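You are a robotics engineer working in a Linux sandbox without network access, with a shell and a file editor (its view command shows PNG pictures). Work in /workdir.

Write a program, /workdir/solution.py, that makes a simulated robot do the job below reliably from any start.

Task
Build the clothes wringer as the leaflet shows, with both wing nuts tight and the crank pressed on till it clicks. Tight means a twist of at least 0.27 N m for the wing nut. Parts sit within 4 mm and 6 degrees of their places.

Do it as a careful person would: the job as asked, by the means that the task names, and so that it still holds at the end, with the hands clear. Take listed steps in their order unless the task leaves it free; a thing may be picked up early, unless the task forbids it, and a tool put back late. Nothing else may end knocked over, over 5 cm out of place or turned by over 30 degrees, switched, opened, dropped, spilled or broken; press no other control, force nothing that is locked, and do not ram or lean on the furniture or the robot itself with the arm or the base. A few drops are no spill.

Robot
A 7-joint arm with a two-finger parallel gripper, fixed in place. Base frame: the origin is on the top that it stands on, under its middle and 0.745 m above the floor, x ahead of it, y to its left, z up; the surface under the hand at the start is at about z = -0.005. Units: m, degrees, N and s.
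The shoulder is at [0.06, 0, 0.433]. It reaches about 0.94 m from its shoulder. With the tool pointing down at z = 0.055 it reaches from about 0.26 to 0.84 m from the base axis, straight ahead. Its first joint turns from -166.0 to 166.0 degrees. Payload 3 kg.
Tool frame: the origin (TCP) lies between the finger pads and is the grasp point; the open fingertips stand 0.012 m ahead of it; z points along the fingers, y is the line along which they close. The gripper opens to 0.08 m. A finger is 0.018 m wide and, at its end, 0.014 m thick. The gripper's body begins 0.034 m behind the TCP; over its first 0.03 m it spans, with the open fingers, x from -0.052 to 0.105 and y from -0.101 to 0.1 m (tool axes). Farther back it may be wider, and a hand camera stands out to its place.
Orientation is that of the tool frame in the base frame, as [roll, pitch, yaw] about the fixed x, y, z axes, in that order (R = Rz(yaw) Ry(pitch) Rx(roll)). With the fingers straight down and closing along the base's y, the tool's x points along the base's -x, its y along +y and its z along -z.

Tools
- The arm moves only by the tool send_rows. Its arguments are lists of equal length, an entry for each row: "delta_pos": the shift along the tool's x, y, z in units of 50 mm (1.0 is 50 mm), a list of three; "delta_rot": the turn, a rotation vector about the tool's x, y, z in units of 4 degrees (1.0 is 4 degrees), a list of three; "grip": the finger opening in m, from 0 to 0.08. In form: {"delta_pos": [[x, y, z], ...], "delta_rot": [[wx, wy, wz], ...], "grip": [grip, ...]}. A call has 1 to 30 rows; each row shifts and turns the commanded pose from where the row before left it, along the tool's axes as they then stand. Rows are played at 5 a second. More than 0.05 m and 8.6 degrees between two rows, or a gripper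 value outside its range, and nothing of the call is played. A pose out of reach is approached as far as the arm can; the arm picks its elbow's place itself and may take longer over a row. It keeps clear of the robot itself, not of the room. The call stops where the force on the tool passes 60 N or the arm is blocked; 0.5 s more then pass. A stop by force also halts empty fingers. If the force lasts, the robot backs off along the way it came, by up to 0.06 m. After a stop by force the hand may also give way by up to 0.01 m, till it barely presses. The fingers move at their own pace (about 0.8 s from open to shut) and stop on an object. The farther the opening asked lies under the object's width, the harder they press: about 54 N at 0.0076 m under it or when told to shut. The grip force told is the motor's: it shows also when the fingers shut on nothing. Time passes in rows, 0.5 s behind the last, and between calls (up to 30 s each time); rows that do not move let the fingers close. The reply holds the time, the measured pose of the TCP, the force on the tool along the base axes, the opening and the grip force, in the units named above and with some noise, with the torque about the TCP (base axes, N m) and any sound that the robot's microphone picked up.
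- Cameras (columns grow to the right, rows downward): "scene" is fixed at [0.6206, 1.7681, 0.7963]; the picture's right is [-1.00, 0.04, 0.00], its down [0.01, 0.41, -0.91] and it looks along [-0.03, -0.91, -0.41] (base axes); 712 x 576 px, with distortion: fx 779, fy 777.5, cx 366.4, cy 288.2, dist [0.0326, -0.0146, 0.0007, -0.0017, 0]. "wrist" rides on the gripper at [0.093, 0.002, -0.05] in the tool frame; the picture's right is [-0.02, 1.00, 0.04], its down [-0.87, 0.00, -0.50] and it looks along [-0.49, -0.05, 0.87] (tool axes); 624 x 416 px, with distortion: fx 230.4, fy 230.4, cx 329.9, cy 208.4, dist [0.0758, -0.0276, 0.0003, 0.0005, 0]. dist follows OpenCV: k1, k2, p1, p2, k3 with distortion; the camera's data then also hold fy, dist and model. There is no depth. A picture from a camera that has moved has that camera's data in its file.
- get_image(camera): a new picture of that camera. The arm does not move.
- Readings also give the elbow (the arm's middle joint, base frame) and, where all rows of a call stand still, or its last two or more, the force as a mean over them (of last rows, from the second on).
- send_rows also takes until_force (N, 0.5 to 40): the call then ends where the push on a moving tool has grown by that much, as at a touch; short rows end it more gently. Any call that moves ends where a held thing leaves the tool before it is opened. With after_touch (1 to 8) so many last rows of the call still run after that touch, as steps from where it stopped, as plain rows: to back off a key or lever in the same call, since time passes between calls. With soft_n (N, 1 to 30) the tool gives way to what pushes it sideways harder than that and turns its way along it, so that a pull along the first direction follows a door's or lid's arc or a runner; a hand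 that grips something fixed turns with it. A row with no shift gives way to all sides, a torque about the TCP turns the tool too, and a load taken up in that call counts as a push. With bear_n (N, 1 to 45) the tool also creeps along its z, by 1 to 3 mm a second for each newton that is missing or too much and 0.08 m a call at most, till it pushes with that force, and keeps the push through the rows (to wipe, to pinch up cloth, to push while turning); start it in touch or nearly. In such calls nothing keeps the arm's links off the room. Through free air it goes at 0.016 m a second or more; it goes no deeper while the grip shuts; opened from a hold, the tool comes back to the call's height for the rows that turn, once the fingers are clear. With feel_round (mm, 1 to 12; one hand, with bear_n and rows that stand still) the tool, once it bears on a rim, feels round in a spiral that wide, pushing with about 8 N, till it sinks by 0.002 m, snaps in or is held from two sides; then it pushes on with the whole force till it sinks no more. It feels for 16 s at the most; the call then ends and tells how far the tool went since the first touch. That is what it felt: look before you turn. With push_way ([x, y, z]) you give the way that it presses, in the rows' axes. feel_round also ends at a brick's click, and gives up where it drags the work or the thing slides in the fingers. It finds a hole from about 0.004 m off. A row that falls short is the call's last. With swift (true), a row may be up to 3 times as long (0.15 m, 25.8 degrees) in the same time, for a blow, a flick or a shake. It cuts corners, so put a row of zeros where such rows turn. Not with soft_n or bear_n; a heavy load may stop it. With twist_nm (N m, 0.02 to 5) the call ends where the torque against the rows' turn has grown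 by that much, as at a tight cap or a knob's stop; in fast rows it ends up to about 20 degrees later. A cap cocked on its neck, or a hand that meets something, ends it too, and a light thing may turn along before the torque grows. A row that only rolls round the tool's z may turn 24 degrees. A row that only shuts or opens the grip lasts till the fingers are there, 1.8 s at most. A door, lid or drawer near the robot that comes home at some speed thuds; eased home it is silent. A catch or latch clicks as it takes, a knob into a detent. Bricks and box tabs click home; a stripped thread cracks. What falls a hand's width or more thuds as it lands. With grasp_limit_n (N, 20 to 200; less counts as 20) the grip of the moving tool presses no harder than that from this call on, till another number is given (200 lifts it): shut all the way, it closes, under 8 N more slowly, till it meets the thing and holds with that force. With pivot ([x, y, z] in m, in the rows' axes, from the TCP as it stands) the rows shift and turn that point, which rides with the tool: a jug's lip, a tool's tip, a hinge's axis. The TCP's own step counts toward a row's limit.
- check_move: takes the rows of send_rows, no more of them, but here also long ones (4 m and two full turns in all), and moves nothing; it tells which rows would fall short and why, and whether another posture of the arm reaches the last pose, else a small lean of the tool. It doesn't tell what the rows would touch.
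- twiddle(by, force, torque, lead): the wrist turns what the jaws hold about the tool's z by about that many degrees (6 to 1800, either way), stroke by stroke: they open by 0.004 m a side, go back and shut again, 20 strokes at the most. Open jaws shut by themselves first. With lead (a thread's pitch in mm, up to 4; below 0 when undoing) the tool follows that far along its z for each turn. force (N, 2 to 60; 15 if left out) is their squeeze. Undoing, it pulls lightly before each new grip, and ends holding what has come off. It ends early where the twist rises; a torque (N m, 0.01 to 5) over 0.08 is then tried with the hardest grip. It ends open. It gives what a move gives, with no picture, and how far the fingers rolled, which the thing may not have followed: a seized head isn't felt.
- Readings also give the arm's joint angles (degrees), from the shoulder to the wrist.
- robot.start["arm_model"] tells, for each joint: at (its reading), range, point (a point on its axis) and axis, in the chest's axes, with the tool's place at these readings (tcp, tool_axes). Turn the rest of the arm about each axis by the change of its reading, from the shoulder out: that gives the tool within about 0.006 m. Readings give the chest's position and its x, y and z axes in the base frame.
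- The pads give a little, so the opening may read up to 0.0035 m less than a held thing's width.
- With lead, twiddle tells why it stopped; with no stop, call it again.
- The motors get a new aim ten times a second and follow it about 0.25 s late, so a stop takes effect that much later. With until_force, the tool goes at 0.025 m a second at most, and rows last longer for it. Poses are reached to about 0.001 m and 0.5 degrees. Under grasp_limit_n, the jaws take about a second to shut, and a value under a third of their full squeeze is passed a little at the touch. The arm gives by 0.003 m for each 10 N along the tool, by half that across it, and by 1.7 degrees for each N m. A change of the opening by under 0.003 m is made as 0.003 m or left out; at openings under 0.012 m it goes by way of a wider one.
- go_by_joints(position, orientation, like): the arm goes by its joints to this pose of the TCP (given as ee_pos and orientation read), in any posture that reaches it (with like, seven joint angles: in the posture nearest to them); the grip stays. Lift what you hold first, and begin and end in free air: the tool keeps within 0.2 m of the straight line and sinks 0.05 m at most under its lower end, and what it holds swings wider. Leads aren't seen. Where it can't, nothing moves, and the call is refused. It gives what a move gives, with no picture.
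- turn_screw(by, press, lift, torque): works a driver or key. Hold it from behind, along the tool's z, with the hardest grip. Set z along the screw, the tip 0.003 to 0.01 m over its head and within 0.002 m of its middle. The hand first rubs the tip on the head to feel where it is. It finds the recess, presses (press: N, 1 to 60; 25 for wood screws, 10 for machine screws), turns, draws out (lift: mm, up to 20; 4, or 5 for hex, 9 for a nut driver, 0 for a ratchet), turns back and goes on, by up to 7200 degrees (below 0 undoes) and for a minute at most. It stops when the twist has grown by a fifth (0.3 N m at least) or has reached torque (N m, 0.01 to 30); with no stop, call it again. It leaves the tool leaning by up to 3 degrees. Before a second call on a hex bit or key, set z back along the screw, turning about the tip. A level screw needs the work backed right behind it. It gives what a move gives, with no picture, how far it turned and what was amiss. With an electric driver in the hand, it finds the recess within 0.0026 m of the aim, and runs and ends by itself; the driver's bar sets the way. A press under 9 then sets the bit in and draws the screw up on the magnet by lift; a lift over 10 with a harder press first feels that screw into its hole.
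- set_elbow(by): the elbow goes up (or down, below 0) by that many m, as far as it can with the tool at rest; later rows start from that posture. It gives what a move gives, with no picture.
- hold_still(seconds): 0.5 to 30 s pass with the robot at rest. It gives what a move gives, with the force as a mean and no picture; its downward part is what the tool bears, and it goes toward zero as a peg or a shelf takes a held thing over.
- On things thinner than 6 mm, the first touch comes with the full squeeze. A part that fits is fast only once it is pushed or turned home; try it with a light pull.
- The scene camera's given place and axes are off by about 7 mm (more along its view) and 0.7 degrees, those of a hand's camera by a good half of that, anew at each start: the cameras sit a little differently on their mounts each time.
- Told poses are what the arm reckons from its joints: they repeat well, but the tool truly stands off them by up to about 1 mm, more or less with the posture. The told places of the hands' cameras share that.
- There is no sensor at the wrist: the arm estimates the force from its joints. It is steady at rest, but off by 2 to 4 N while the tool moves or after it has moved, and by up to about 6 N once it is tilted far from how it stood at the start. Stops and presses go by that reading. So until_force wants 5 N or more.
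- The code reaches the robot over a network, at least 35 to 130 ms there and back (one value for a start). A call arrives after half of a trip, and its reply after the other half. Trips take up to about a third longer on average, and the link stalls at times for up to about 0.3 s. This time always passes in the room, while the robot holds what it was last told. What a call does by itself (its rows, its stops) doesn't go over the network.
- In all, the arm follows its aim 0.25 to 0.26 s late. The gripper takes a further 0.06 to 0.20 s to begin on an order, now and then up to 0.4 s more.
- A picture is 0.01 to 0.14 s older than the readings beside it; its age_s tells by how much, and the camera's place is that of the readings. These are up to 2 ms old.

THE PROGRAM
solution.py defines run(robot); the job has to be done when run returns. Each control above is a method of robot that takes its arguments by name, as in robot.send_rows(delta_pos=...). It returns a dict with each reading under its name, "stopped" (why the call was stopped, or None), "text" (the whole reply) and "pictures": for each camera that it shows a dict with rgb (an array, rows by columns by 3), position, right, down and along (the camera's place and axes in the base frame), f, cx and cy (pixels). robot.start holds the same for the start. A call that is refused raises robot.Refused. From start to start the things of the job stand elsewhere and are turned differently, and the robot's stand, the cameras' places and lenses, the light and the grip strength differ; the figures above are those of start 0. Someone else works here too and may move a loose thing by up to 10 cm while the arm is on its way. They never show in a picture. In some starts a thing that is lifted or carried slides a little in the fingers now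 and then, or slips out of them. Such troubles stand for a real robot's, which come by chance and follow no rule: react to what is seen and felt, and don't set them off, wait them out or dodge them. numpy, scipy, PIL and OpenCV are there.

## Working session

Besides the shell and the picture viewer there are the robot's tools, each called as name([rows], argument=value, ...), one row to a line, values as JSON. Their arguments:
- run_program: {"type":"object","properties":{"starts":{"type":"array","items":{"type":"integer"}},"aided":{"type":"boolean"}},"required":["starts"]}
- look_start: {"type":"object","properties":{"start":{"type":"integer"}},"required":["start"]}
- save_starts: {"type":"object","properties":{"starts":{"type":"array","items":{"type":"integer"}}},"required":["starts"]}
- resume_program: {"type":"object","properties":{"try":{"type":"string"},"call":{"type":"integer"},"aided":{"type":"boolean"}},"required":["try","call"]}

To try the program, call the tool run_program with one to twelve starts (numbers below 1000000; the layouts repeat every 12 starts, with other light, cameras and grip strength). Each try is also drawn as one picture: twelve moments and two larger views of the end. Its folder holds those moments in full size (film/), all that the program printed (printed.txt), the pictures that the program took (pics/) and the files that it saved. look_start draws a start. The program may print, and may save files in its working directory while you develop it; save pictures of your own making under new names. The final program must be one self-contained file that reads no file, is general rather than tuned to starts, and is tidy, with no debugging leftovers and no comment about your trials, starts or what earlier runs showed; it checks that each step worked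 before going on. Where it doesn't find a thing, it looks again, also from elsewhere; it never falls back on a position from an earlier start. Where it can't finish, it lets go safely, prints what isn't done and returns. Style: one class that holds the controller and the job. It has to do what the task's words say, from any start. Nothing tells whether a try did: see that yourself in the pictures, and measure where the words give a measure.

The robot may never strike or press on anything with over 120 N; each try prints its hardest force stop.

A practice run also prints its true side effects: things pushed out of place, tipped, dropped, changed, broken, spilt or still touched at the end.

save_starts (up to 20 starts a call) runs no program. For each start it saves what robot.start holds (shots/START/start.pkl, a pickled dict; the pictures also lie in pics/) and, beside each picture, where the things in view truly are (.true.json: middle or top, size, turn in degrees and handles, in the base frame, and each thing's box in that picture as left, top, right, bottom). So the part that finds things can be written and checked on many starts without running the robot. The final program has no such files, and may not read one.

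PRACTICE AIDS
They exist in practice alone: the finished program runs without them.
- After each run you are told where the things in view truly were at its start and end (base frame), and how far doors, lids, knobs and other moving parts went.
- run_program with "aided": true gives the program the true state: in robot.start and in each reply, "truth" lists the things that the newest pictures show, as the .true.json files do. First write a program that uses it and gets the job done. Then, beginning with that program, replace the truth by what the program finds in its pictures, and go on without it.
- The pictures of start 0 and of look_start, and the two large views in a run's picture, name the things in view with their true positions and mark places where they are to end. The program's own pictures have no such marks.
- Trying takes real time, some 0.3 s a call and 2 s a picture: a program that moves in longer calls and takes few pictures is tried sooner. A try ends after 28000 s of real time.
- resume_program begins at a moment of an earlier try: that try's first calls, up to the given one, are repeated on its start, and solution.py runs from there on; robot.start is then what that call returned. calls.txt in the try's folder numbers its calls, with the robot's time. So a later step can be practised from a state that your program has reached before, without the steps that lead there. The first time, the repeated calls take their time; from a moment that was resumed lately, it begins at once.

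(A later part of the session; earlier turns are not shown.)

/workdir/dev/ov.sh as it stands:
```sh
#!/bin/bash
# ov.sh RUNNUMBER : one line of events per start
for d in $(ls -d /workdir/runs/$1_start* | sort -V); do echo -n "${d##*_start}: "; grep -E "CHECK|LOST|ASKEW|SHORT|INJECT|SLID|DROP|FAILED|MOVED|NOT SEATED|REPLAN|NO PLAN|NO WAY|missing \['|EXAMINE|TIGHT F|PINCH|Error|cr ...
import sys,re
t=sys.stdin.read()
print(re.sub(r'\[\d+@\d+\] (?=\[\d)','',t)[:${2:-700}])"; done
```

run_program(starts=[323,325,330,333,334,335,336,337,338,339,340,341], aided=true)

```text
start 323: the program ran to its end; ended at 1769 s after 942 calls; force stops 0; side effects: wr crank is still touched; picture: runs/061_start323/film.png
truly, at the start (base frame, m): drip pan middle [0.691, 0.351, 0.017], turned -18.0 degrees; drive roller middle [0.796, 0.12, 0.029], turned -35.0 degrees; top roller middle [0.728, 0.155, 0.029], turned -35.0 degrees; top bar middle [0.886, 0.004, 0.022], turned -133.0 degrees; feed shelf middle [0.504, 0.447, 0.019], turned -40.0 degrees; bearing fork middle [0.322, 0.477, 0.037], turned 162.0 degrees; pressure block middle [0.201, 0.31, 0.013], turned -91.0 degrees; coil spring middle [0.223, 0.502, 0.008], turned 10.0 degrees; cloth guide middle [0.337, 0.313, 0.018], turned 137.0 degrees; steel washer middle [0.285, 0.513, 0.016], turned 156.0 degrees; bearing fork middle [0.358, 0.402, 0.037], turned -73.0 degrees; pressure block middle [0.45, 0.576, 0.01], turned -88.0 degrees; coil spring middle [0.187, 0.523, 0.008], turned -81.0 degrees; cloth guide middle [0.388, 0.449, 0.018], turned 70.0 degrees; steel washer middle [0.324, 0.577, 0.016], turned 151.0 degrees; wringer crank middle [0.554, 0.484, 0.014], turned -23.0 degrees
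truly, at the end (base frame, m): drip pan middle [0.538, 0.219, 0.028], turned 145.0 degrees; drive roller middle [0.532, 0.223, 0.065], turned 55.0 degrees; top roller middle [0.539, 0.217, 0.102], turned -125.0 degrees; top bar middle [0.536, 0.219, 0.159], turned 145.0 degrees; feed shelf middle [0.566, 0.262, 0.075], turned -35.0 degrees; bearing fork middle [0.454, 0.278, 0.078], turned -35.0 degrees; pressure block middle [0.621, 0.16, 0.12], turned 145.0 degrees; coil spring middle [0.62, 0.16, 0.134], turned -74.0 degrees; cloth guide middle [0.621, 0.224, 0.091], turned 90.0 degrees; steel washer middle [0.608, 0.143, 0.157], turned -112.0 degrees; bearing fork middle [0.621, 0.16, 0.078], turned -35.0 degrees; pressure block middle [0.454, 0.277, 0.12], turned 145.0 degrees; coil spring middle [0.453, 0.277, 0.134], turned -44.0 degrees; cloth guide middle [0.513, 0.3, 0.091], turned 69.0 degrees; steel washer middle [0.465, 0.294, 0.157], turned -108.0 degrees; wringer crank middle [0.402, 0.315, 0.047], turned -39.0 degrees
^^^^^^^^^^^^^^^^^^^^^^^^^^^^
  File "solution.py", line 977, in play
    self.note(self.robot.send_rows(delta_pos=shifts, delta_rot=turns, grip=grips, **options))
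              ~~~~~~~~~~~~~~~~~~~~^^^^^^^^^^^^^^^^^^^^^^^^^^^^^^^^^^^^^^^^^^^^^^^^^^^^^^^^^^
  File "solution.py", line 2247, in call
    if self.calls - _LAST[0] > _LAST[1]: _LAST[0] = 10**9; raise RuntimeError('step cap')
                                                           ^^^^^^^^^^^^^^^^^^^^^^^^^^^^^^
RuntimeError: step cap

start 325: the program ran to its end; ended at 1146 s after 547 calls; force stops 0; side effects: none; picture: runs/061_start325/film.png
truly, at the start (base frame, m): drip pan middle [0.791, 0.096, 0.017], turned 123.0 degrees; drive roller middle [0.809, -0.142, 0.029], turned -49.0 degrees; top roller middle [0.753, -0.092, 0.029], turned -49.0 degrees; top bar middle [0.884, -0.198, 0.028], turned -148.0 degrees; feed shelf middle [0.609, 0.251, 0.019], turned -68.0 degrees; bearing fork middle [0.351, 0.234, 0.036], turned -90.0 degrees; pressure block middle [0.437, 0.164, 0.019], turned 44.0 degrees; coil spring middle [0.346, 0.379, 0.008], turned 106.0 degrees; cloth guide middle [0.483, 0.279, 0.018], turned 167.0 degrees; steel washer middle [0.41, 0.352, 0.016], turned 131.0 degrees; bearing fork middle [0.57, 0.385, 0.027], turned 77.0 degrees; pressure block middle [0.46, 0.232, 0.019], turned 0.0 degrees; coil spring middle [0.326, 0.418, 0.008], turned 64.0 degrees; cloth guide middle [0.634, 0.324, 0.007], turned 124.0 degrees; steel washer middle [0.461, 0.402, 0.016], turned -35.0 degrees; wringer crank middle [0.566, 0.184, 0.016], turned 18.0 degrees
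truly, at the end (base frame, m): drip pan middle [0.586, 0.014, 0.028], turned -48.0 degrees; drive roller middle [0.58, 0.021, 0.064], turned 41.0 degrees; top roller middle [0.585, 0.015, 0.101], turned 41.0 degrees; top bar middle [0.585, 0.014, 0.156], turned -49.0 degrees; feed shelf middle [0.609, 0.251, 0.019], turned -68.0 degrees; bearing fork middle [0.651, -0.061, 0.077], turned -49.0 degrees; cloth guide middle [0.483, 0.28, 0.018], turned 167.0 degrees; bearing fork middle [0.519, 0.089, 0.077], turned -49.0 degrees; pressure block middle [0.52, 0.089, 0.119], turned -49.0 degrees; coil spring middle [0.519, 0.088, 0.131], turned 65.0 degrees; cloth guide middle [0.634, 0.324, 0.007], turned 124.0 degrees; wringer crank middle [0.424, 0.284, 0.016], turned -60.0 degrees; wing nut middle [0.434, 0.215, 0.014], turned -42.0 degrees; wing nut middle [0.508, 0.345, 0.014], turned 115.0 degrees; wringer frame middle [0.596, 0.023, 0.088], turned 131.0 degrees; grey work board middle [0.63, 0.053, 0.012], turned 131.0 degrees
   return [self.picture() for T in stances if self.travel(T)]
            ~~~~~~~~~~~~^^
  File "solution.py", line 1022, in picture
    picture = self.robot.get_image(camera="wrist")["pictures"]["wrist"]
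              ~~~~~~~~~~~~~~~~~~~~^^^^^^^^^^^^^^^^
  File "solution.py", line 2247, in call
    if self.calls - _LAST[0] > _LAST[1]: _LAST[0] = 10**9; raise RuntimeError('step cap')
                                                           ^^^^^^^^^^^^^^^^^^^^^^^^^^^^^^
RuntimeError: step cap

start 330: the program ran to its end; ended at 1550 s after 782 calls; force stops 0; side effects: none; picture: runs/061_start330/film.png
truly, at the start (base frame, m): drip pan middle [0.614, 0.277, 0.019], turned -30.0 degrees; drive roller middle [0.741, 0.07, 0.032], turned -33.0 degrees; top roller middle [0.671, 0.105, 0.032], turned -33.0 degrees; top bar middle [0.821, -0.038, 0.029], turned -105.0 degrees; feed shelf middle [0.421, 0.393, 0.021], turned -32.0 degrees; bearing fork middle [0.272, 0.286, 0.039], turned 98.0 degrees; pressure block middle [0.331, 0.556, 0.016], turned -180.0 degrees; coil spring middle [0.127, 0.451, 0.009], turned 1.0 degrees; cloth guide middle [0.205, 0.344, 0.02], turned 125.0 degrees; steel washer middle [0.203, 0.466, 0.018], turned -11.0 degrees; bearing fork middle [0.3, 0.332, 0.039], turned 71.0 degrees; pressure block middle [0.204, 0.238, 0.021], turned -110.0 degrees; coil spring middle [0.067, 0.343, 0.009], turned 157.0 degrees; cloth guide middle [0.29, 0.478, 0.02], turned 31.0 degrees; steel washer middle [0.241, 0.529, 0.018], turned 147.0 degrees; wringer crank middle [0.182, 0.548, 0.013], turned -175.0 degrees
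truly, at the end (base frame, m): drip pan middle [0.471, 0.167, 0.031], turned -34.0 degrees; drive roller middle [0.463, 0.171, 0.069], turned 57.0 degrees; top roller middle [0.471, 0.165, 0.108], turned -123.0 degrees; top bar middle [0.471, 0.166, 0.166], turned -33.0 degrees; feed shelf middle [0.5, 0.212, 0.079], turned 147.0 degrees; bearing fork middle [0.558, 0.109, 0.082], turned 147.0 degrees; pressure block middle [0.382, 0.225, 0.126], turned 147.0 degrees; coil spring middle [0.382, 0.226, 0.14], turned -31.0 degrees; cloth guide middle [0.558, 0.174, 0.095], turned 141.0 degrees; steel washer middle [0.546, 0.091, 0.164], turned -100.0 degrees; bearing fork middle [0.381, 0.225, 0.082], turned 147.0 degrees; pressure block middle [0.558, 0.109, 0.126], turned 147.0 degrees; cloth guide middle [0.443, 0.249, 0.095], turned 19.0 degrees; steel washer middle [0.394, 0.243, 0.164], turned 122.0 degrees; wringer crank middle [0.339, 0.252, 0.051], turned -123.0 degrees; wing nut middle [0.394, 0.243, 0.177], turned 102.0 degrees

start 333: the program ran to its end; ended at 1217 s after 644 calls; force stops 0; side effects: none; picture: runs/061_start333/film.png
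truly, at the start (base frame, m): drip pan middle [0.636, 0.405, 0.02], turned -33.0 degrees; drive roller middle [0.759, 0.176, 0.033], turned -33.0 degrees; top roller middle [0.686, 0.211, 0.033], turned 147.0 degrees; top bar middle [0.877, 0.068, 0.024], turned -69.0 degrees; feed shelf middle [0.446, 0.498, 0.022], turned -36.0 degrees; bearing fork middle [0.279, 0.471, 0.04], turned 154.0 degrees; pressure block middle [0.335, 0.427, 0.022], turned -93.0 degrees; coil spring middle [0.151, 0.484, 0.02], turned 63.0 degrees; cloth guide middle [0.355, 0.654, 0.011], turned 150.0 degrees; steel washer middle [0.211, 0.56, 0.019], turned 147.0 degrees; bearing fork middle [0.121, 0.403, 0.04], turned -83.0 degrees; pressure block middle [0.227, 0.365, 0.022], turned -29.0 degrees; coil spring middle [0.163, 0.513, 0.02], turned -41.0 degrees; cloth guide middle [0.293, 0.365, 0.021], turned -175.0 degrees; steel washer middle [0.248, 0.624, 0.019], turned 169.0 degrees; wringer crank middle [0.398, 0.459, 0.042], turned 147.0 degrees
truly, at the end (base frame, m): drip pan middle [0.488, 0.269, 0.032], turned -33.0 degrees; drive roller middle [0.48, 0.273, 0.07], turned 57.0 degrees; top roller middle [0.487, 0.268, 0.108], turned -123.0 degrees; top bar middle [0.487, 0.268, 0.166], turned -32.0 degrees; feed shelf middle [0.517, 0.313, 0.08], turned -33.0 degrees; bearing fork middle [0.399, 0.325, 0.083], turned -33.0 degrees; pressure block middle [0.399, 0.324, 0.127], turned -33.0 degrees; coil spring middle [0.399, 0.325, 0.14], turned -130.0 degrees; cloth guide middle [0.574, 0.277, 0.096], turned 18.0 degrees; steel washer middle [0.564, 0.193, 0.165], turned -112.0 degrees; bearing fork middle [0.577, 0.211, 0.083], turned -33.0 degrees; pressure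 block middle [0.577, 0.211, 0.127], turned -33.0 degrees; coil spring middle [0.577, 0.212, 0.14], turned -78.0 degrees; cloth guide middle [0.459, 0.35, 0.096], turned 174.0 degrees; steel washer middle [0.41, 0.343, 0.165], turned 80.0 degrees; wringer crank middle [0.356, 0.353, 0.051], turned -118.0 degrees

start 334: the program ran to its end; ended at 1417 s after 704 calls; force stops 1, the hardest at 60 N; side effects: none; picture: runs/061_start334/film.png
truly, at the start (base frame, m): drip pan middle [0.685, 0.152, 0.014], turned -45.0 degrees; drive roller middle [0.748, -0.07, 0.026], turned -47.0 degrees; top roller middle [0.69, -0.021, 0.026], turned -47.0 degrees; top bar middle [0.834, -0.201, 0.019], turned 167.0 degrees; feed shelf middle [0.54, 0.324, 0.015], turned -47.0 degrees; bearing fork middle [0.465, 0.44, 0.033], turned 76.0 degrees; pressure block middle [0.37, 0.404, 0.015], turned -70.0 degrees; coil spring middle [0.148, 0.377, 0.004], turned 17.0 degrees; cloth guide middle [0.423, 0.387, 0.014], turned 53.0 degrees; steel washer middle [0.324, 0.424, 0.012], turned -56.0 degrees; bearing fork middle [0.211, 0.285, 0.033], turned -50.0 degrees; pressure block middle [0.316, 0.301, 0.015], turned -151.0 degrees; coil spring middle [0.243, 0.468, 0.004], turned -148.0 degrees; cloth guide middle [0.402, 0.321, 0.014], turned 97.0 degrees; steel washer middle [0.38, 0.473, 0.012], turned 153.0 degrees; wringer crank middle [0.487, 0.253, 0.012], turned 60.0 degrees
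truly, at the end (base frame, m): drip pan middle [0.516, 0.083, 0.025], turned -48.0 degrees; drive roller middle [0.512, 0.088, 0.062], turned 43.0 degrees; top roller middle [0.518, 0.083, 0.099], turned -137.0 degrees; top bar middle [0.517, 0.084, 0.155], turned -48.0 degrees; feed shelf middle [0.554, 0.118, 0.072], turned -47.0 degrees; bearing fork middle [0.448, 0.158, 0.075], turned -47.0 degrees; pressure block middle [0.447, 0.158, 0.117], turned 133.0 degrees; coil spring middle [0.585, 0.008, 0.13], turned 13.0 degrees; cloth guide middle [0.6, 0.069, 0.087], turned 36.0 degrees; steel washer middle [0.57, -0.005, 0.154], turned -149.0 degrees; bearing fork middle [0.586, 0.008, 0.075], turned -47.0 degrees; pressure block middle [0.585, 0.008, 0.117], turned 133.0 degrees; coil spring middle [0.447, 0.158, 0.13], turned -175.0 degrees; cloth guide middle [0.509, 0.167, 0.087], turned 95.0 degrees; steel washer middle [0.463, 0.173, 0.154], turned -113.0 degrees; wringer crank middle [0.415, 0.193, 0.044], turned -135.0 degrees

start 335: the program ran to its end; ended at 1589 s after 775 calls; force stops 0; side effects: none; picture: runs/061_start335/film.png
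truly, at the start (base frame, m): drip pan middle [0.691, 0.351, 0.017], turned -18.0 degrees; drive roller middle [0.796, 0.12, 0.029], turned -35.0 degrees; top roller middle [0.728, 0.155, 0.029], turned -35.0 degrees; top bar middle [0.887, 0.004, 0.022], turned -134.0 degrees; feed shelf middle [0.504, 0.447, 0.019], turned -40.0 degrees; bearing fork middle [0.322, 0.477, 0.037], turned 162.0 degrees; pressure block middle [0.201, 0.309, 0.013], turned -89.0 degrees; coil spring middle [0.223, 0.502, 0.008], turned 11.0 degrees; cloth guide middle [0.337, 0.313, 0.018], turned 137.0 degrees; steel washer middle [0.285, 0.513, 0.016], turned 157.0 degrees; bearing fork middle [0.358, 0.402, 0.037], turned -73.0 degrees; pressure block middle [0.45, 0.576, 0.01], turned -88.0 degrees; coil spring middle [0.187, 0.523, 0.008], turned -81.0 degrees; cloth guide middle [0.388, 0.449, 0.018], turned 70.0 degrees; steel washer middle [0.324, 0.578, 0.016], turned 151.0 degrees; wringer crank middle [0.556, 0.485, 0.013], turned -26.0 degrees
truly, at the end (base frame, m): drip pan middle [0.537, 0.218, 0.028], turned 145.0 degrees; drive roller middle [0.528, 0.225, 0.065], turned 55.0 degrees; top roller middle [0.537, 0.22, 0.102], turned 55.0 degrees; top bar middle [0.537, 0.22, 0.159], turned 145.0 degrees; feed shelf middle [0.504, 0.447, 0.019], turned -40.0 degrees; bearing fork middle [0.452, 0.277, 0.078], turned -35.0 degrees; pressure block middle [0.621, 0.162, 0.12], turned 145.0 degrees; coil spring middle [0.621, 0.162, 0.134], turned -101.0 degrees; cloth guide middle [0.337, 0.313, 0.018], turned 137.0 degrees; steel washer middle [0.465, 0.294, 0.157], turned -115.0 degrees; bearing fork middle [0.62, 0.161, 0.078], turned -35.0 degrees; pressure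 block middle [0.454, 0.278, 0.12], turned 146.0 degrees; coil spring middle [0.454, 0.277, 0.134], turned 101.0 degrees; cloth guide middle [0.388, 0.449, 0.018], turned 70.0 degrees; steel washer middle [0.609, 0.145, 0.157], turned 169.0 degrees; wringer crank middle [0.556, 0.485, 0.013], turned -25.0 degrees
FAILED 13 nut

start 336: the program ran to its end; ended at 1371 s after 700 calls; force stops 0; side effects: none; picture: runs/061_start336/film.png
truly, at the start (base frame, m): drip pan middle [0.707, 0.144, 0.015], turned 120.0 degrees; drive roller middle [0.678, -0.04, 0.027], turned -55.0 degrees; top roller middle [0.73, -0.097, 0.027], turned -55.0 degrees; top bar middle [0.868, -0.186, 0.017], turned 43.0 degrees; feed shelf middle [0.58, 0.323, 0.016], turned -60.0 degrees; bearing fork middle [0.291, 0.291, 0.035], turned -57.0 degrees; pressure block middle [0.3, 0.204, 0.007], turned 33.0 degrees; coil spring middle [0.249, 0.446, 0.005], turned 77.0 degrees; cloth guide middle [0.535, 0.442, 0.016], turned 93.0 degrees; steel washer middle [0.375, 0.459, 0.014], turned -73.0 degrees; bearing fork middle [0.237, 0.334, 0.035], turned -123.0 degrees; pressure block middle [0.353, 0.33, 0.017], turned 44.0 degrees; coil spring middle [0.303, 0.425, 0.015], turned -110.0 degrees; cloth guide middle [0.415, 0.338, 0.016], turned 105.0 degrees; steel washer middle [0.439, 0.496, 0.014], turned -51.0 degrees; wringer crank middle [0.538, 0.262, 0.014], turned -54.0 degrees
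truly, at the end (base frame, m): drip pan middle [0.517, 0.089, 0.026], turned 125.0 degrees; drive roller middle [0.513, 0.095, 0.064], turned 35.0 degrees; top roller middle [0.519, 0.088, 0.101], turned 35.0 degrees; top bar middle [0.519, 0.088, 0.158], turned 125.0 degrees; feed shelf middle [0.562, 0.118, 0.074], turned -55.0 degrees; bearing fork middle [0.46, 0.173, 0.077], turned 125.0 degrees; pressure block middle [0.577, 0.003, 0.12], turned 125.0 degrees; coil spring middle [0.459, 0.172, 0.133], turned 39.0 degrees; cloth guide middle [0.6, 0.064, 0.09], turned 31.0 degrees; steel washer middle [0.559, -0.008, 0.157], turned 14.0 degrees; bearing fork middle [0.577, 0.003, 0.077], turned 125.0 degrees; pressure block middle [0.46, 0.172, 0.12], turned -55.0 degrees; cloth guide middle [0.523, 0.174, 0.09], turned 105.0 degrees; steel washer middle [0.476, 0.185, 0.157], turned -136.0 degrees; wringer crank middle [0.431, 0.214, 0.046], turned -135.0 degrees; wing nut middle [0.56, -0.008, 0.169], turned -45.0 degrees

start 337: the program ran to its end; ended at 1242 s after 666 calls; force stops 0; side effects: none; picture: runs/061_start337/film.png
truly, at the start (base frame, m): drip pan middle [0.791, 0.096, 0.017], turned 123.0 degrees; drive roller middle [0.809, -0.142, 0.029], turned -49.0 degrees; top roller middle [0.753, -0.093, 0.029], turned -49.0 degrees; top bar middle [0.884, -0.198, 0.028], turned -148.0 degrees; feed shelf middle [0.609, 0.25, 0.019], turned -68.0 degrees; bearing fork middle [0.351, 0.233, 0.036], turned -90.0 degrees; pressure block middle [0.437, 0.164, 0.019], turned 44.0 degrees; coil spring middle [0.346, 0.379, 0.008], turned 106.0 degrees; cloth guide middle [0.483, 0.279, 0.018], turned 167.0 degrees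; steel washer middle [0.41, 0.352, 0.016], turned 131.0 degrees; bearing fork middle [0.57, 0.385, 0.027], turned 77.0 degrees; pressure block middle [0.46, 0.231, 0.019], turned 0.0 degrees; coil spring middle [0.326, 0.418, 0.008], turned 64.0 degrees; cloth guide middle [0.64, 0.315, 0.007], turned -51.0 degrees; steel washer middle [0.461, 0.401, 0.016], turned -35.0 degrees; wringer crank middle [0.566, 0.184, 0.016], turned 18.0 degrees
truly, at the end (base frame, m): drip pan middle [0.586, 0.013, 0.028], turned -49.0 degrees; drive roller middle [0.58, 0.019, 0.064], turned 41.0 degrees; top roller middle [0.587, 0.011, 0.101], turned -138.0 degrees; top bar middle [0.585, 0.012, 0.156], turned -49.0 degrees; feed shelf middle [0.623, 0.046, 0.074], turned -49.0 degrees; bearing fork middle [0.651, -0.063, 0.077], turned -49.0 degrees; pressure block middle [0.651, -0.063, 0.119], turned 131.0 degrees; coil spring middle [0.652, -0.063, 0.132], turned 93.0 degrees; cloth guide middle [0.581, 0.095, 0.089], turned 176.0 degrees; steel washer middle [0.635, -0.076, 0.155], turned 28.0 degrees; bearing fork middle [0.519, 0.088, 0.077], turned -49.0 degrees; pressure block middle [0.52, 0.088, 0.119], turned -49.0 degrees; coil spring middle [0.52, 0.088, 0.131], turned 48.0 degrees; cloth guide middle [0.666, -0.002, 0.089], turned -10.0 degrees; steel washer middle [0.534, 0.102, 0.155], turned 54.0 degrees; wringer crank middle [0.488, 0.124, 0.047], turned 32.0 degrees

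start 338: the program ran to its end; ended at 849 s after 433 calls; force stops 0; side effects: none; picture: runs/061_start338/film.png
truly, at the start (base frame, m): drip pan middle [0.697, 0.042, 0.012], turned -57.0 degrees; drive roller middle [0.723, -0.203, 0.024], turned -57.0 degrees; top roller middle [0.673, -0.144, 0.024], turned -57.0 degrees; top bar middle [0.781, -0.35, 0.012], turned 33.0 degrees; feed shelf middle [0.583, 0.218, 0.013], turned -57.0 degrees; bearing fork middle [0.453, 0.283, 0.032], turned 17.0 degrees; pressure block middle [0.392, 0.218, 0.014], turned 90.0 degrees; coil spring middle [0.342, 0.334, 0.012], turned -67.0 degrees; cloth guide middle [0.44, 0.184, 0.013], turned -38.0 degrees; steel washer middle [0.383, 0.368, 0.01], turned -39.0 degrees; bearing fork middle [0.208, 0.212, 0.003], turned 76.0 degrees; pressure block middle [0.308, 0.199, 0.014], turned 63.0 degrees; coil spring middle [0.283, 0.316, 0.012], turned -168.0 degrees; cloth guide middle [0.531, 0.359, 0.013], turned -2.0 degrees; steel washer middle [0.45, 0.413, 0.01], turned 147.0 degrees; wringer crank middle [0.632, 0.269, 0.007], turned 114.0 degrees
truly, at the end (base frame, m): drip pan middle [0.517, -0.008, 0.023], turned -58.0 degrees; drive roller middle [0.51, 0.0, 0.061], turned 33.0 degrees; top roller middle [0.517, -0.008, 0.099], turned -147.0 degrees; top bar middle [0.845, -0.422, 0.006], turned 27.0 degrees; feed shelf middle [0.583, 0.218, 0.013], turned -57.0 degrees; bearing fork middle [0.459, 0.08, 0.074], turned 123.0 degrees; pressure block middle [0.46, 0.08, 0.117], turned 123.0 degrees; coil spring middle [0.46, 0.08, 0.131], turned -85.0 degrees; cloth guide middle [0.44, 0.184, 0.013], turned -38.0 degrees; steel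 washer middle [0.383, 0.368, 0.01], turned -39.0 degrees; bearing fork middle [0.573, -0.096, 0.074], turned 123.0 degrees; pressure block middle [0.573, -0.096, 0.117], turned 123.0 degrees; coil spring middle [0.573, -0.096, 0.131], turned 176.0 degrees; cloth guide middle [0.531, 0.359, 0.013], turned -2.0 degrees; steel washer middle [0.45, 0.413, 0.01], turned 147.0 degrees; wringer crank middle [0.633, 0.268, 0.006], turned 115.0 degrees
~^^^^^^^^^^^^^^^^^^^^^^^^^^^
  File "solution.py", line 977, in play
    self.note(self.robot.send_rows(delta_pos=shifts, delta_rot=turns, grip=grips, **options))
              ~~~~~~~~~~~~~~~~~~~~^^^^^^^^^^^^^^^^^^^^^^^^^^^^^^^^^^^^^^^^^^^^^^^^^^^^^^^^^^
  File "solution.py", line 2247, in call
    if self.calls - _LAST[0] > _LAST[1]: _LAST[0] = 10**9; raise RuntimeError('step cap')
                                                           ^^^^^^^^^^^^^^^^^^^^^^^^^^^^^^
RuntimeError: step cap

start 339: the program ran to its end; ended at 1415 s after 736 calls; force stops 0; side effects: none; picture: runs/061_start339/film.png
truly, at the start (base frame, m): drip pan middle [0.624, 0.22, 0.011], turned -44.0 degrees; drive roller middle [0.71, -0.005, 0.024], turned 137.0 degrees; top roller middle [0.647, 0.04, 0.024], turned 137.0 degrees; top bar middle [0.867, -0.046, 0.015], turned -124.0 degrees; feed shelf middle [0.469, 0.383, 0.013], turned -32.0 degrees; bearing fork middle [0.328, 0.325, 0.031], turned 83.0 degrees; pressure block middle [0.227, 0.255, 0.013], turned 176.0 degrees; coil spring middle [0.179, 0.47, 0.001], turned -172.0 degrees; cloth guide middle [0.151, 0.297, 0.012], turned -6.0 degrees; steel washer middle [0.24, 0.461, 0.01], turned -51.0 degrees; bearing fork middle [0.303, 0.265, 0.031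], turned -58.0 degrees; pressure block middle [0.368, 0.376, 0.013], turned 48.0 degrees; coil spring middle [0.131, 0.454, 0.001], turned 1.0 degrees; cloth guide middle [0.166, 0.341, 0.012], turned 123.0 degrees; steel washer middle [0.296, 0.52, 0.01], turned -59.0 degrees; wringer crank middle [0.464, 0.293, 0.01], turned 54.0 degrees
truly, at the end (base frame, m): drip pan middle [0.462, 0.133, 0.023], turned -43.0 degrees; drive roller middle [0.456, 0.138, 0.06], turned 47.0 degrees; top roller middle [0.464, 0.132, 0.098], turned 47.0 degrees; top bar middle [0.462, 0.133, 0.156], turned -43.0 degrees; feed shelf middle [0.497, 0.172, 0.07], turned -43.0 degrees; bearing fork middle [0.386, 0.203, 0.074], turned -43.0 degrees; pressure block middle [0.538, 0.062, 0.117], turned 137.0 degrees; coil spring middle [0.386, 0.204, 0.13], turned 144.0 degrees; cloth guide middle [0.448, 0.218, 0.086], turned -36.0 degrees; steel washer middle [0.523, 0.047, 0.154], turned -156.0 degrees; bearing fork middle [0.539, 0.062, 0.074], turned 137.0 degrees; pressure block middle [0.386, 0.203, 0.117], turned -43.0 degrees; coil spring middle [0.539, 0.063, 0.13], turned -14.0 degrees; cloth guide middle [0.547, 0.126, 0.086], turned 69.0 degrees; steel washer middle [0.4, 0.219, 0.154], turned -93.0 degrees; wringer crank middle [0.349, 0.237, 0.042], turned 47.0 degrees

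start 340: the program ran to its end; ended at 1271 s after 658 calls; force stops 0; side effects: none; picture: runs/061_start340/film.png
truly, at the start (base frame, m): drip pan middle [0.624, 0.358, 0.011], turned -34.0 degrees; drive roller middle [0.744, 0.156, 0.024], turned -35.0 degrees; top roller middle [0.673, 0.193, 0.024], turned -35.0 degrees; top bar middle [0.866, 0.081, 0.017], turned 63.0 degrees; feed shelf middle [0.424, 0.504, 0.013], turned 148.0 degrees; bearing fork middle [0.19, 0.342, 0.032], turned -45.0 degrees; pressure block middle [0.314, 0.453, 0.013], turned 85.0 degrees; coil spring middle [0.126, 0.531, 0.001], turned 87.0 degrees; cloth guide middle [0.328, 0.509, 0.012], turned 125.0 degrees; steel washer middle [0.203, 0.573, 0.01], turned 146.0 degrees; bearing fork middle [0.201, 0.417, 0.032], turned 38.0 degrees; pressure block middle [0.374, 0.608, 0.013], turned -74.0 degrees; coil spring middle [0.174, 0.527, 0.011], turned -114.0 degrees; cloth guide middle [0.241, 0.392, 0.012], turned 71.0 degrees; steel washer middle [0.249, 0.641, 0.01], turned 143.0 degrees; wringer crank middle [0.388, 0.459, 0.034], turned 145.0 degrees
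truly, at the end (base frame, m): drip pan middle [0.472, 0.262, 0.023], turned -35.0 degrees; drive roller middle [0.465, 0.266, 0.062], turned 55.0 degrees; top roller middle [0.473, 0.259, 0.101], turned 55.0 degrees; top bar middle [0.473, 0.262, 0.16], turned 145.0 degrees; feed shelf middle [0.503, 0.306, 0.072], turned 145.0 degrees; bearing fork middle [0.559, 0.2, 0.076], turned -35.0 degrees; pressure block middle [0.559, 0.2, 0.12], turned -35.0 degrees; coil spring middle [0.56, 0.2, 0.134], turned 0.0 degrees; cloth guide middle [0.56, 0.266, 0.089], turned 98.0 degrees; steel washer middle [0.547, 0.183, 0.159], turned -115.0 degrees; bearing fork middle [0.384, 0.323, 0.076], turned 145.0 degrees; pressure block middle [0.383, 0.324, 0.12], turned 145.0 degrees; coil spring middle [0.384, 0.324, 0.134], turned 118.0 degrees; cloth guide middle [0.446, 0.346, 0.089], turned 66.0 degrees; steel washer middle [0.397, 0.34, 0.159], turned 54.0 degrees; wringer crank middle [0.342, 0.352, 0.043], turned -124.0 degrees

start 341: the program ran to its end; ended at 1247 s after 624 calls; force stops 0; side effects: none; picture: runs/061_start341/film.png
truly, at the start (base frame, m): drip pan middle [0.746, 0.126, 0.016], turned -56.0 degrees; drive roller middle [0.788, -0.121, 0.028], turned -52.0 degrees; top roller middle [0.734, -0.067, 0.028], turned 128.0 degrees; top bar middle [0.805, -0.209, 0.027], turned 47.0 degrees; feed shelf middle [0.618, 0.288, 0.017], turned 144.0 degrees; bearing fork middle [0.497, 0.283, 0.035], turned 16.0 degrees; pressure block middle [0.405, 0.2, 0.018], turned 76.0 degrees; coil spring middle [0.305, 0.45, 0.007], turned 22.0 degrees; cloth guide middle [0.498, 0.374, 0.017], turned 35.0 degrees; steel washer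 middle [0.418, 0.404, 0.015], turned 113.0 degrees; bearing fork middle [0.417, 0.319, 0.035], turned -66.0 degrees; pressure block middle [0.576, 0.386, 0.018], turned 170.0 degrees; coil spring middle [0.333, 0.408, 0.007], turned -94.0 degrees; cloth guide middle [0.332, 0.23, 0.017], turned 146.0 degrees; steel washer middle [0.474, 0.453, 0.015], turned -47.0 degrees; wringer crank middle [0.595, 0.225, 0.015], turned 151.0 degrees
truly, at the end (base frame, m): drip pan middle [0.572, 0.048, 0.027], turned 128.0 degrees; drive roller middle [0.567, 0.054, 0.064], turned 38.0 degrees; top roller middle [0.572, 0.046, 0.101], turned -142.0 degrees; top bar middle [0.571, 0.05, 0.157], turned 128.0 degrees; feed shelf middle [0.612, 0.081, 0.074], turned 128.0 degrees; bearing fork middle [0.508, 0.128, 0.077], turned 128.0 degrees; pressure block middle [0.634, -0.031, 0.119], turned 128.0 degrees; coil spring middle [0.508, 0.128, 0.132], turned -3.0 degrees; cloth guide middle [0.571, 0.132, 0.089], turned 32.0 degrees; steel washer middle [0.618, -0.044, 0.155], turned -151.0 degrees; pressure block middle [0.508, 0.128, 0.119], turned 128.0 degrees; coil spring middle [0.634, -0.031, 0.132], turned -159.0 degrees; cloth guide middle [0.652, 0.029, 0.089], turned 146.0 degrees; steel washer middle [0.524, 0.142, 0.155], turned 34.0 degrees; wringer crank middle [0.478, 0.165, 0.046], turned -141.0 degrees; wing nut middle [0.617, -0.044, 0.167], turned 21.0 degrees
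```

```bash
cd /workdir && bash dev/ov.sh 061 && cat dev/lg.sh
```

```text
323: [1@50] SLID RTTT [2@72] SLID RTTT [6@154] EXAMINE block 3 pinch-block DROP-block [9@292] pinch-bar [11@352] EXAMINE washer 3 LOST washer NO PLAN washer [13@526] EXAMINE nut 3 pinch-nut [17@741] DROP-crank NO PLAN crank RTFF     if self.calls - _LAST[0] > _LAST[1]: _LAST[0] = 10**9; raise RuntimeError('step cap') RuntimeError: step cap 
325: [0@26] SLID RTTF [1@70] SLID RTTT [10@248] SLID RTTT NOT SEATED LOST washer NOT SEATED LOST washer [11@346] NO PLAN washer LOST washer LOST washer EXAMINE washer 3 LOST washer NO PLAN washer EXAMINE washer 3 TF EXAMINE nut 3 LOST nut NO PLAN washer LOST washer LOST washer EXAMINE washer 3 pinch-washer LOST washer     if self.calls - _LAST[0] > _LAST[1]: _LAST[0] = 10**9; raise RuntimeError('step cap') RuntimeError: step cap 
330: [6@149] SLID RTTF [9@223] SLID RTTF [13@411] EXAMINE nut 3 pinch-nut DROP-nut DROP-nut EXAMINE nut 3 pinch-nut DROP-nut [14@584] DROP-shelf EXAMINE shelf 3 NO PLAN shelf SLID RTTF [16@687] DROP-guide [18@781] 
333: [9@203] pinch-bar DROP-bar SLID RTTF [18@643] 
334: [8@184] LOST spring SHORT TF EXAMINE spring 2 SHORT SHORT SHORT TF EXAMINE spring 3 [12@306] EXAMINE nut 3 EXAMINE nut 3 pinch-nut [13@457] pinch-nut [18@703] 
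335: [1@50] DROP-fork [6@165] EXAMINE block 3 pinch-block [9@246] pinch-bar ASKEW-bar [10@294] DROP-washer [11@331] DROP-washer [13@497] DROP-nut NOT SEATED LOST nut NO PLAN nut EXAMINE nut 3 LOST nut NO PLAN nut NO PLAN nut EXAMINE nut 3 LOST nut NO PLAN nut LOST nut NO PLAN nut NO PLAN nut [18@774] 
336: [3@88] RFFT [9@217] pinch-bar ASKEW-bar [13@429] EXAMINE nut 3 pinch-nut [15@606] SLID RTTT [18@699] 
337: [18@665] 
338: [9@232] pinch-bar LOST bar EXAMINE bar 3 NO PLAN bar LOST bar EXAMINE bar 3 NO PLAN bar LOST bar LOST bar EXAMINE bar 3 NO PLAN bar LOST bar NO PLAN bar NO PLAN bar LOST bar     if self.calls - _LAST[0] > _LAST[1]: _LAST[0] = 10**9; raise RuntimeError('step cap') RuntimeError: step cap 
339: [0@28] SLID RTTT [9@209] pinch-bar [12@283] DROP-nut [13@440] EXAMINE nut 3 pinch-nut DROP-nut DROP-nut [17@652] EXAMINE crank 3 pinch-crank [18@735] 
340: [9@202] pinch-bar [18@657] 
341: [13@373] EXAMINE nut 3 pinch-nut [18@623] 
#!/bin/bash
# lg.sh RUN [from-pattern] [n] [w]
awk -v p="${2:-.}" '$0~p{f=1} f' /workdir/runs/$1/log.txt | grep -v "  play\|^travel\|review\|^follow\|^snug" | sed 's/^  shot \([0-9]*\).*/s\1/; s/np.float64//g; s/array//g' | cut -c1-${4:-200} | tr '\n' '|' | sed 's/|\([a-zA-Z=][a-zA-Z=]\)/\n\1/g' | head -${3:-50}
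```

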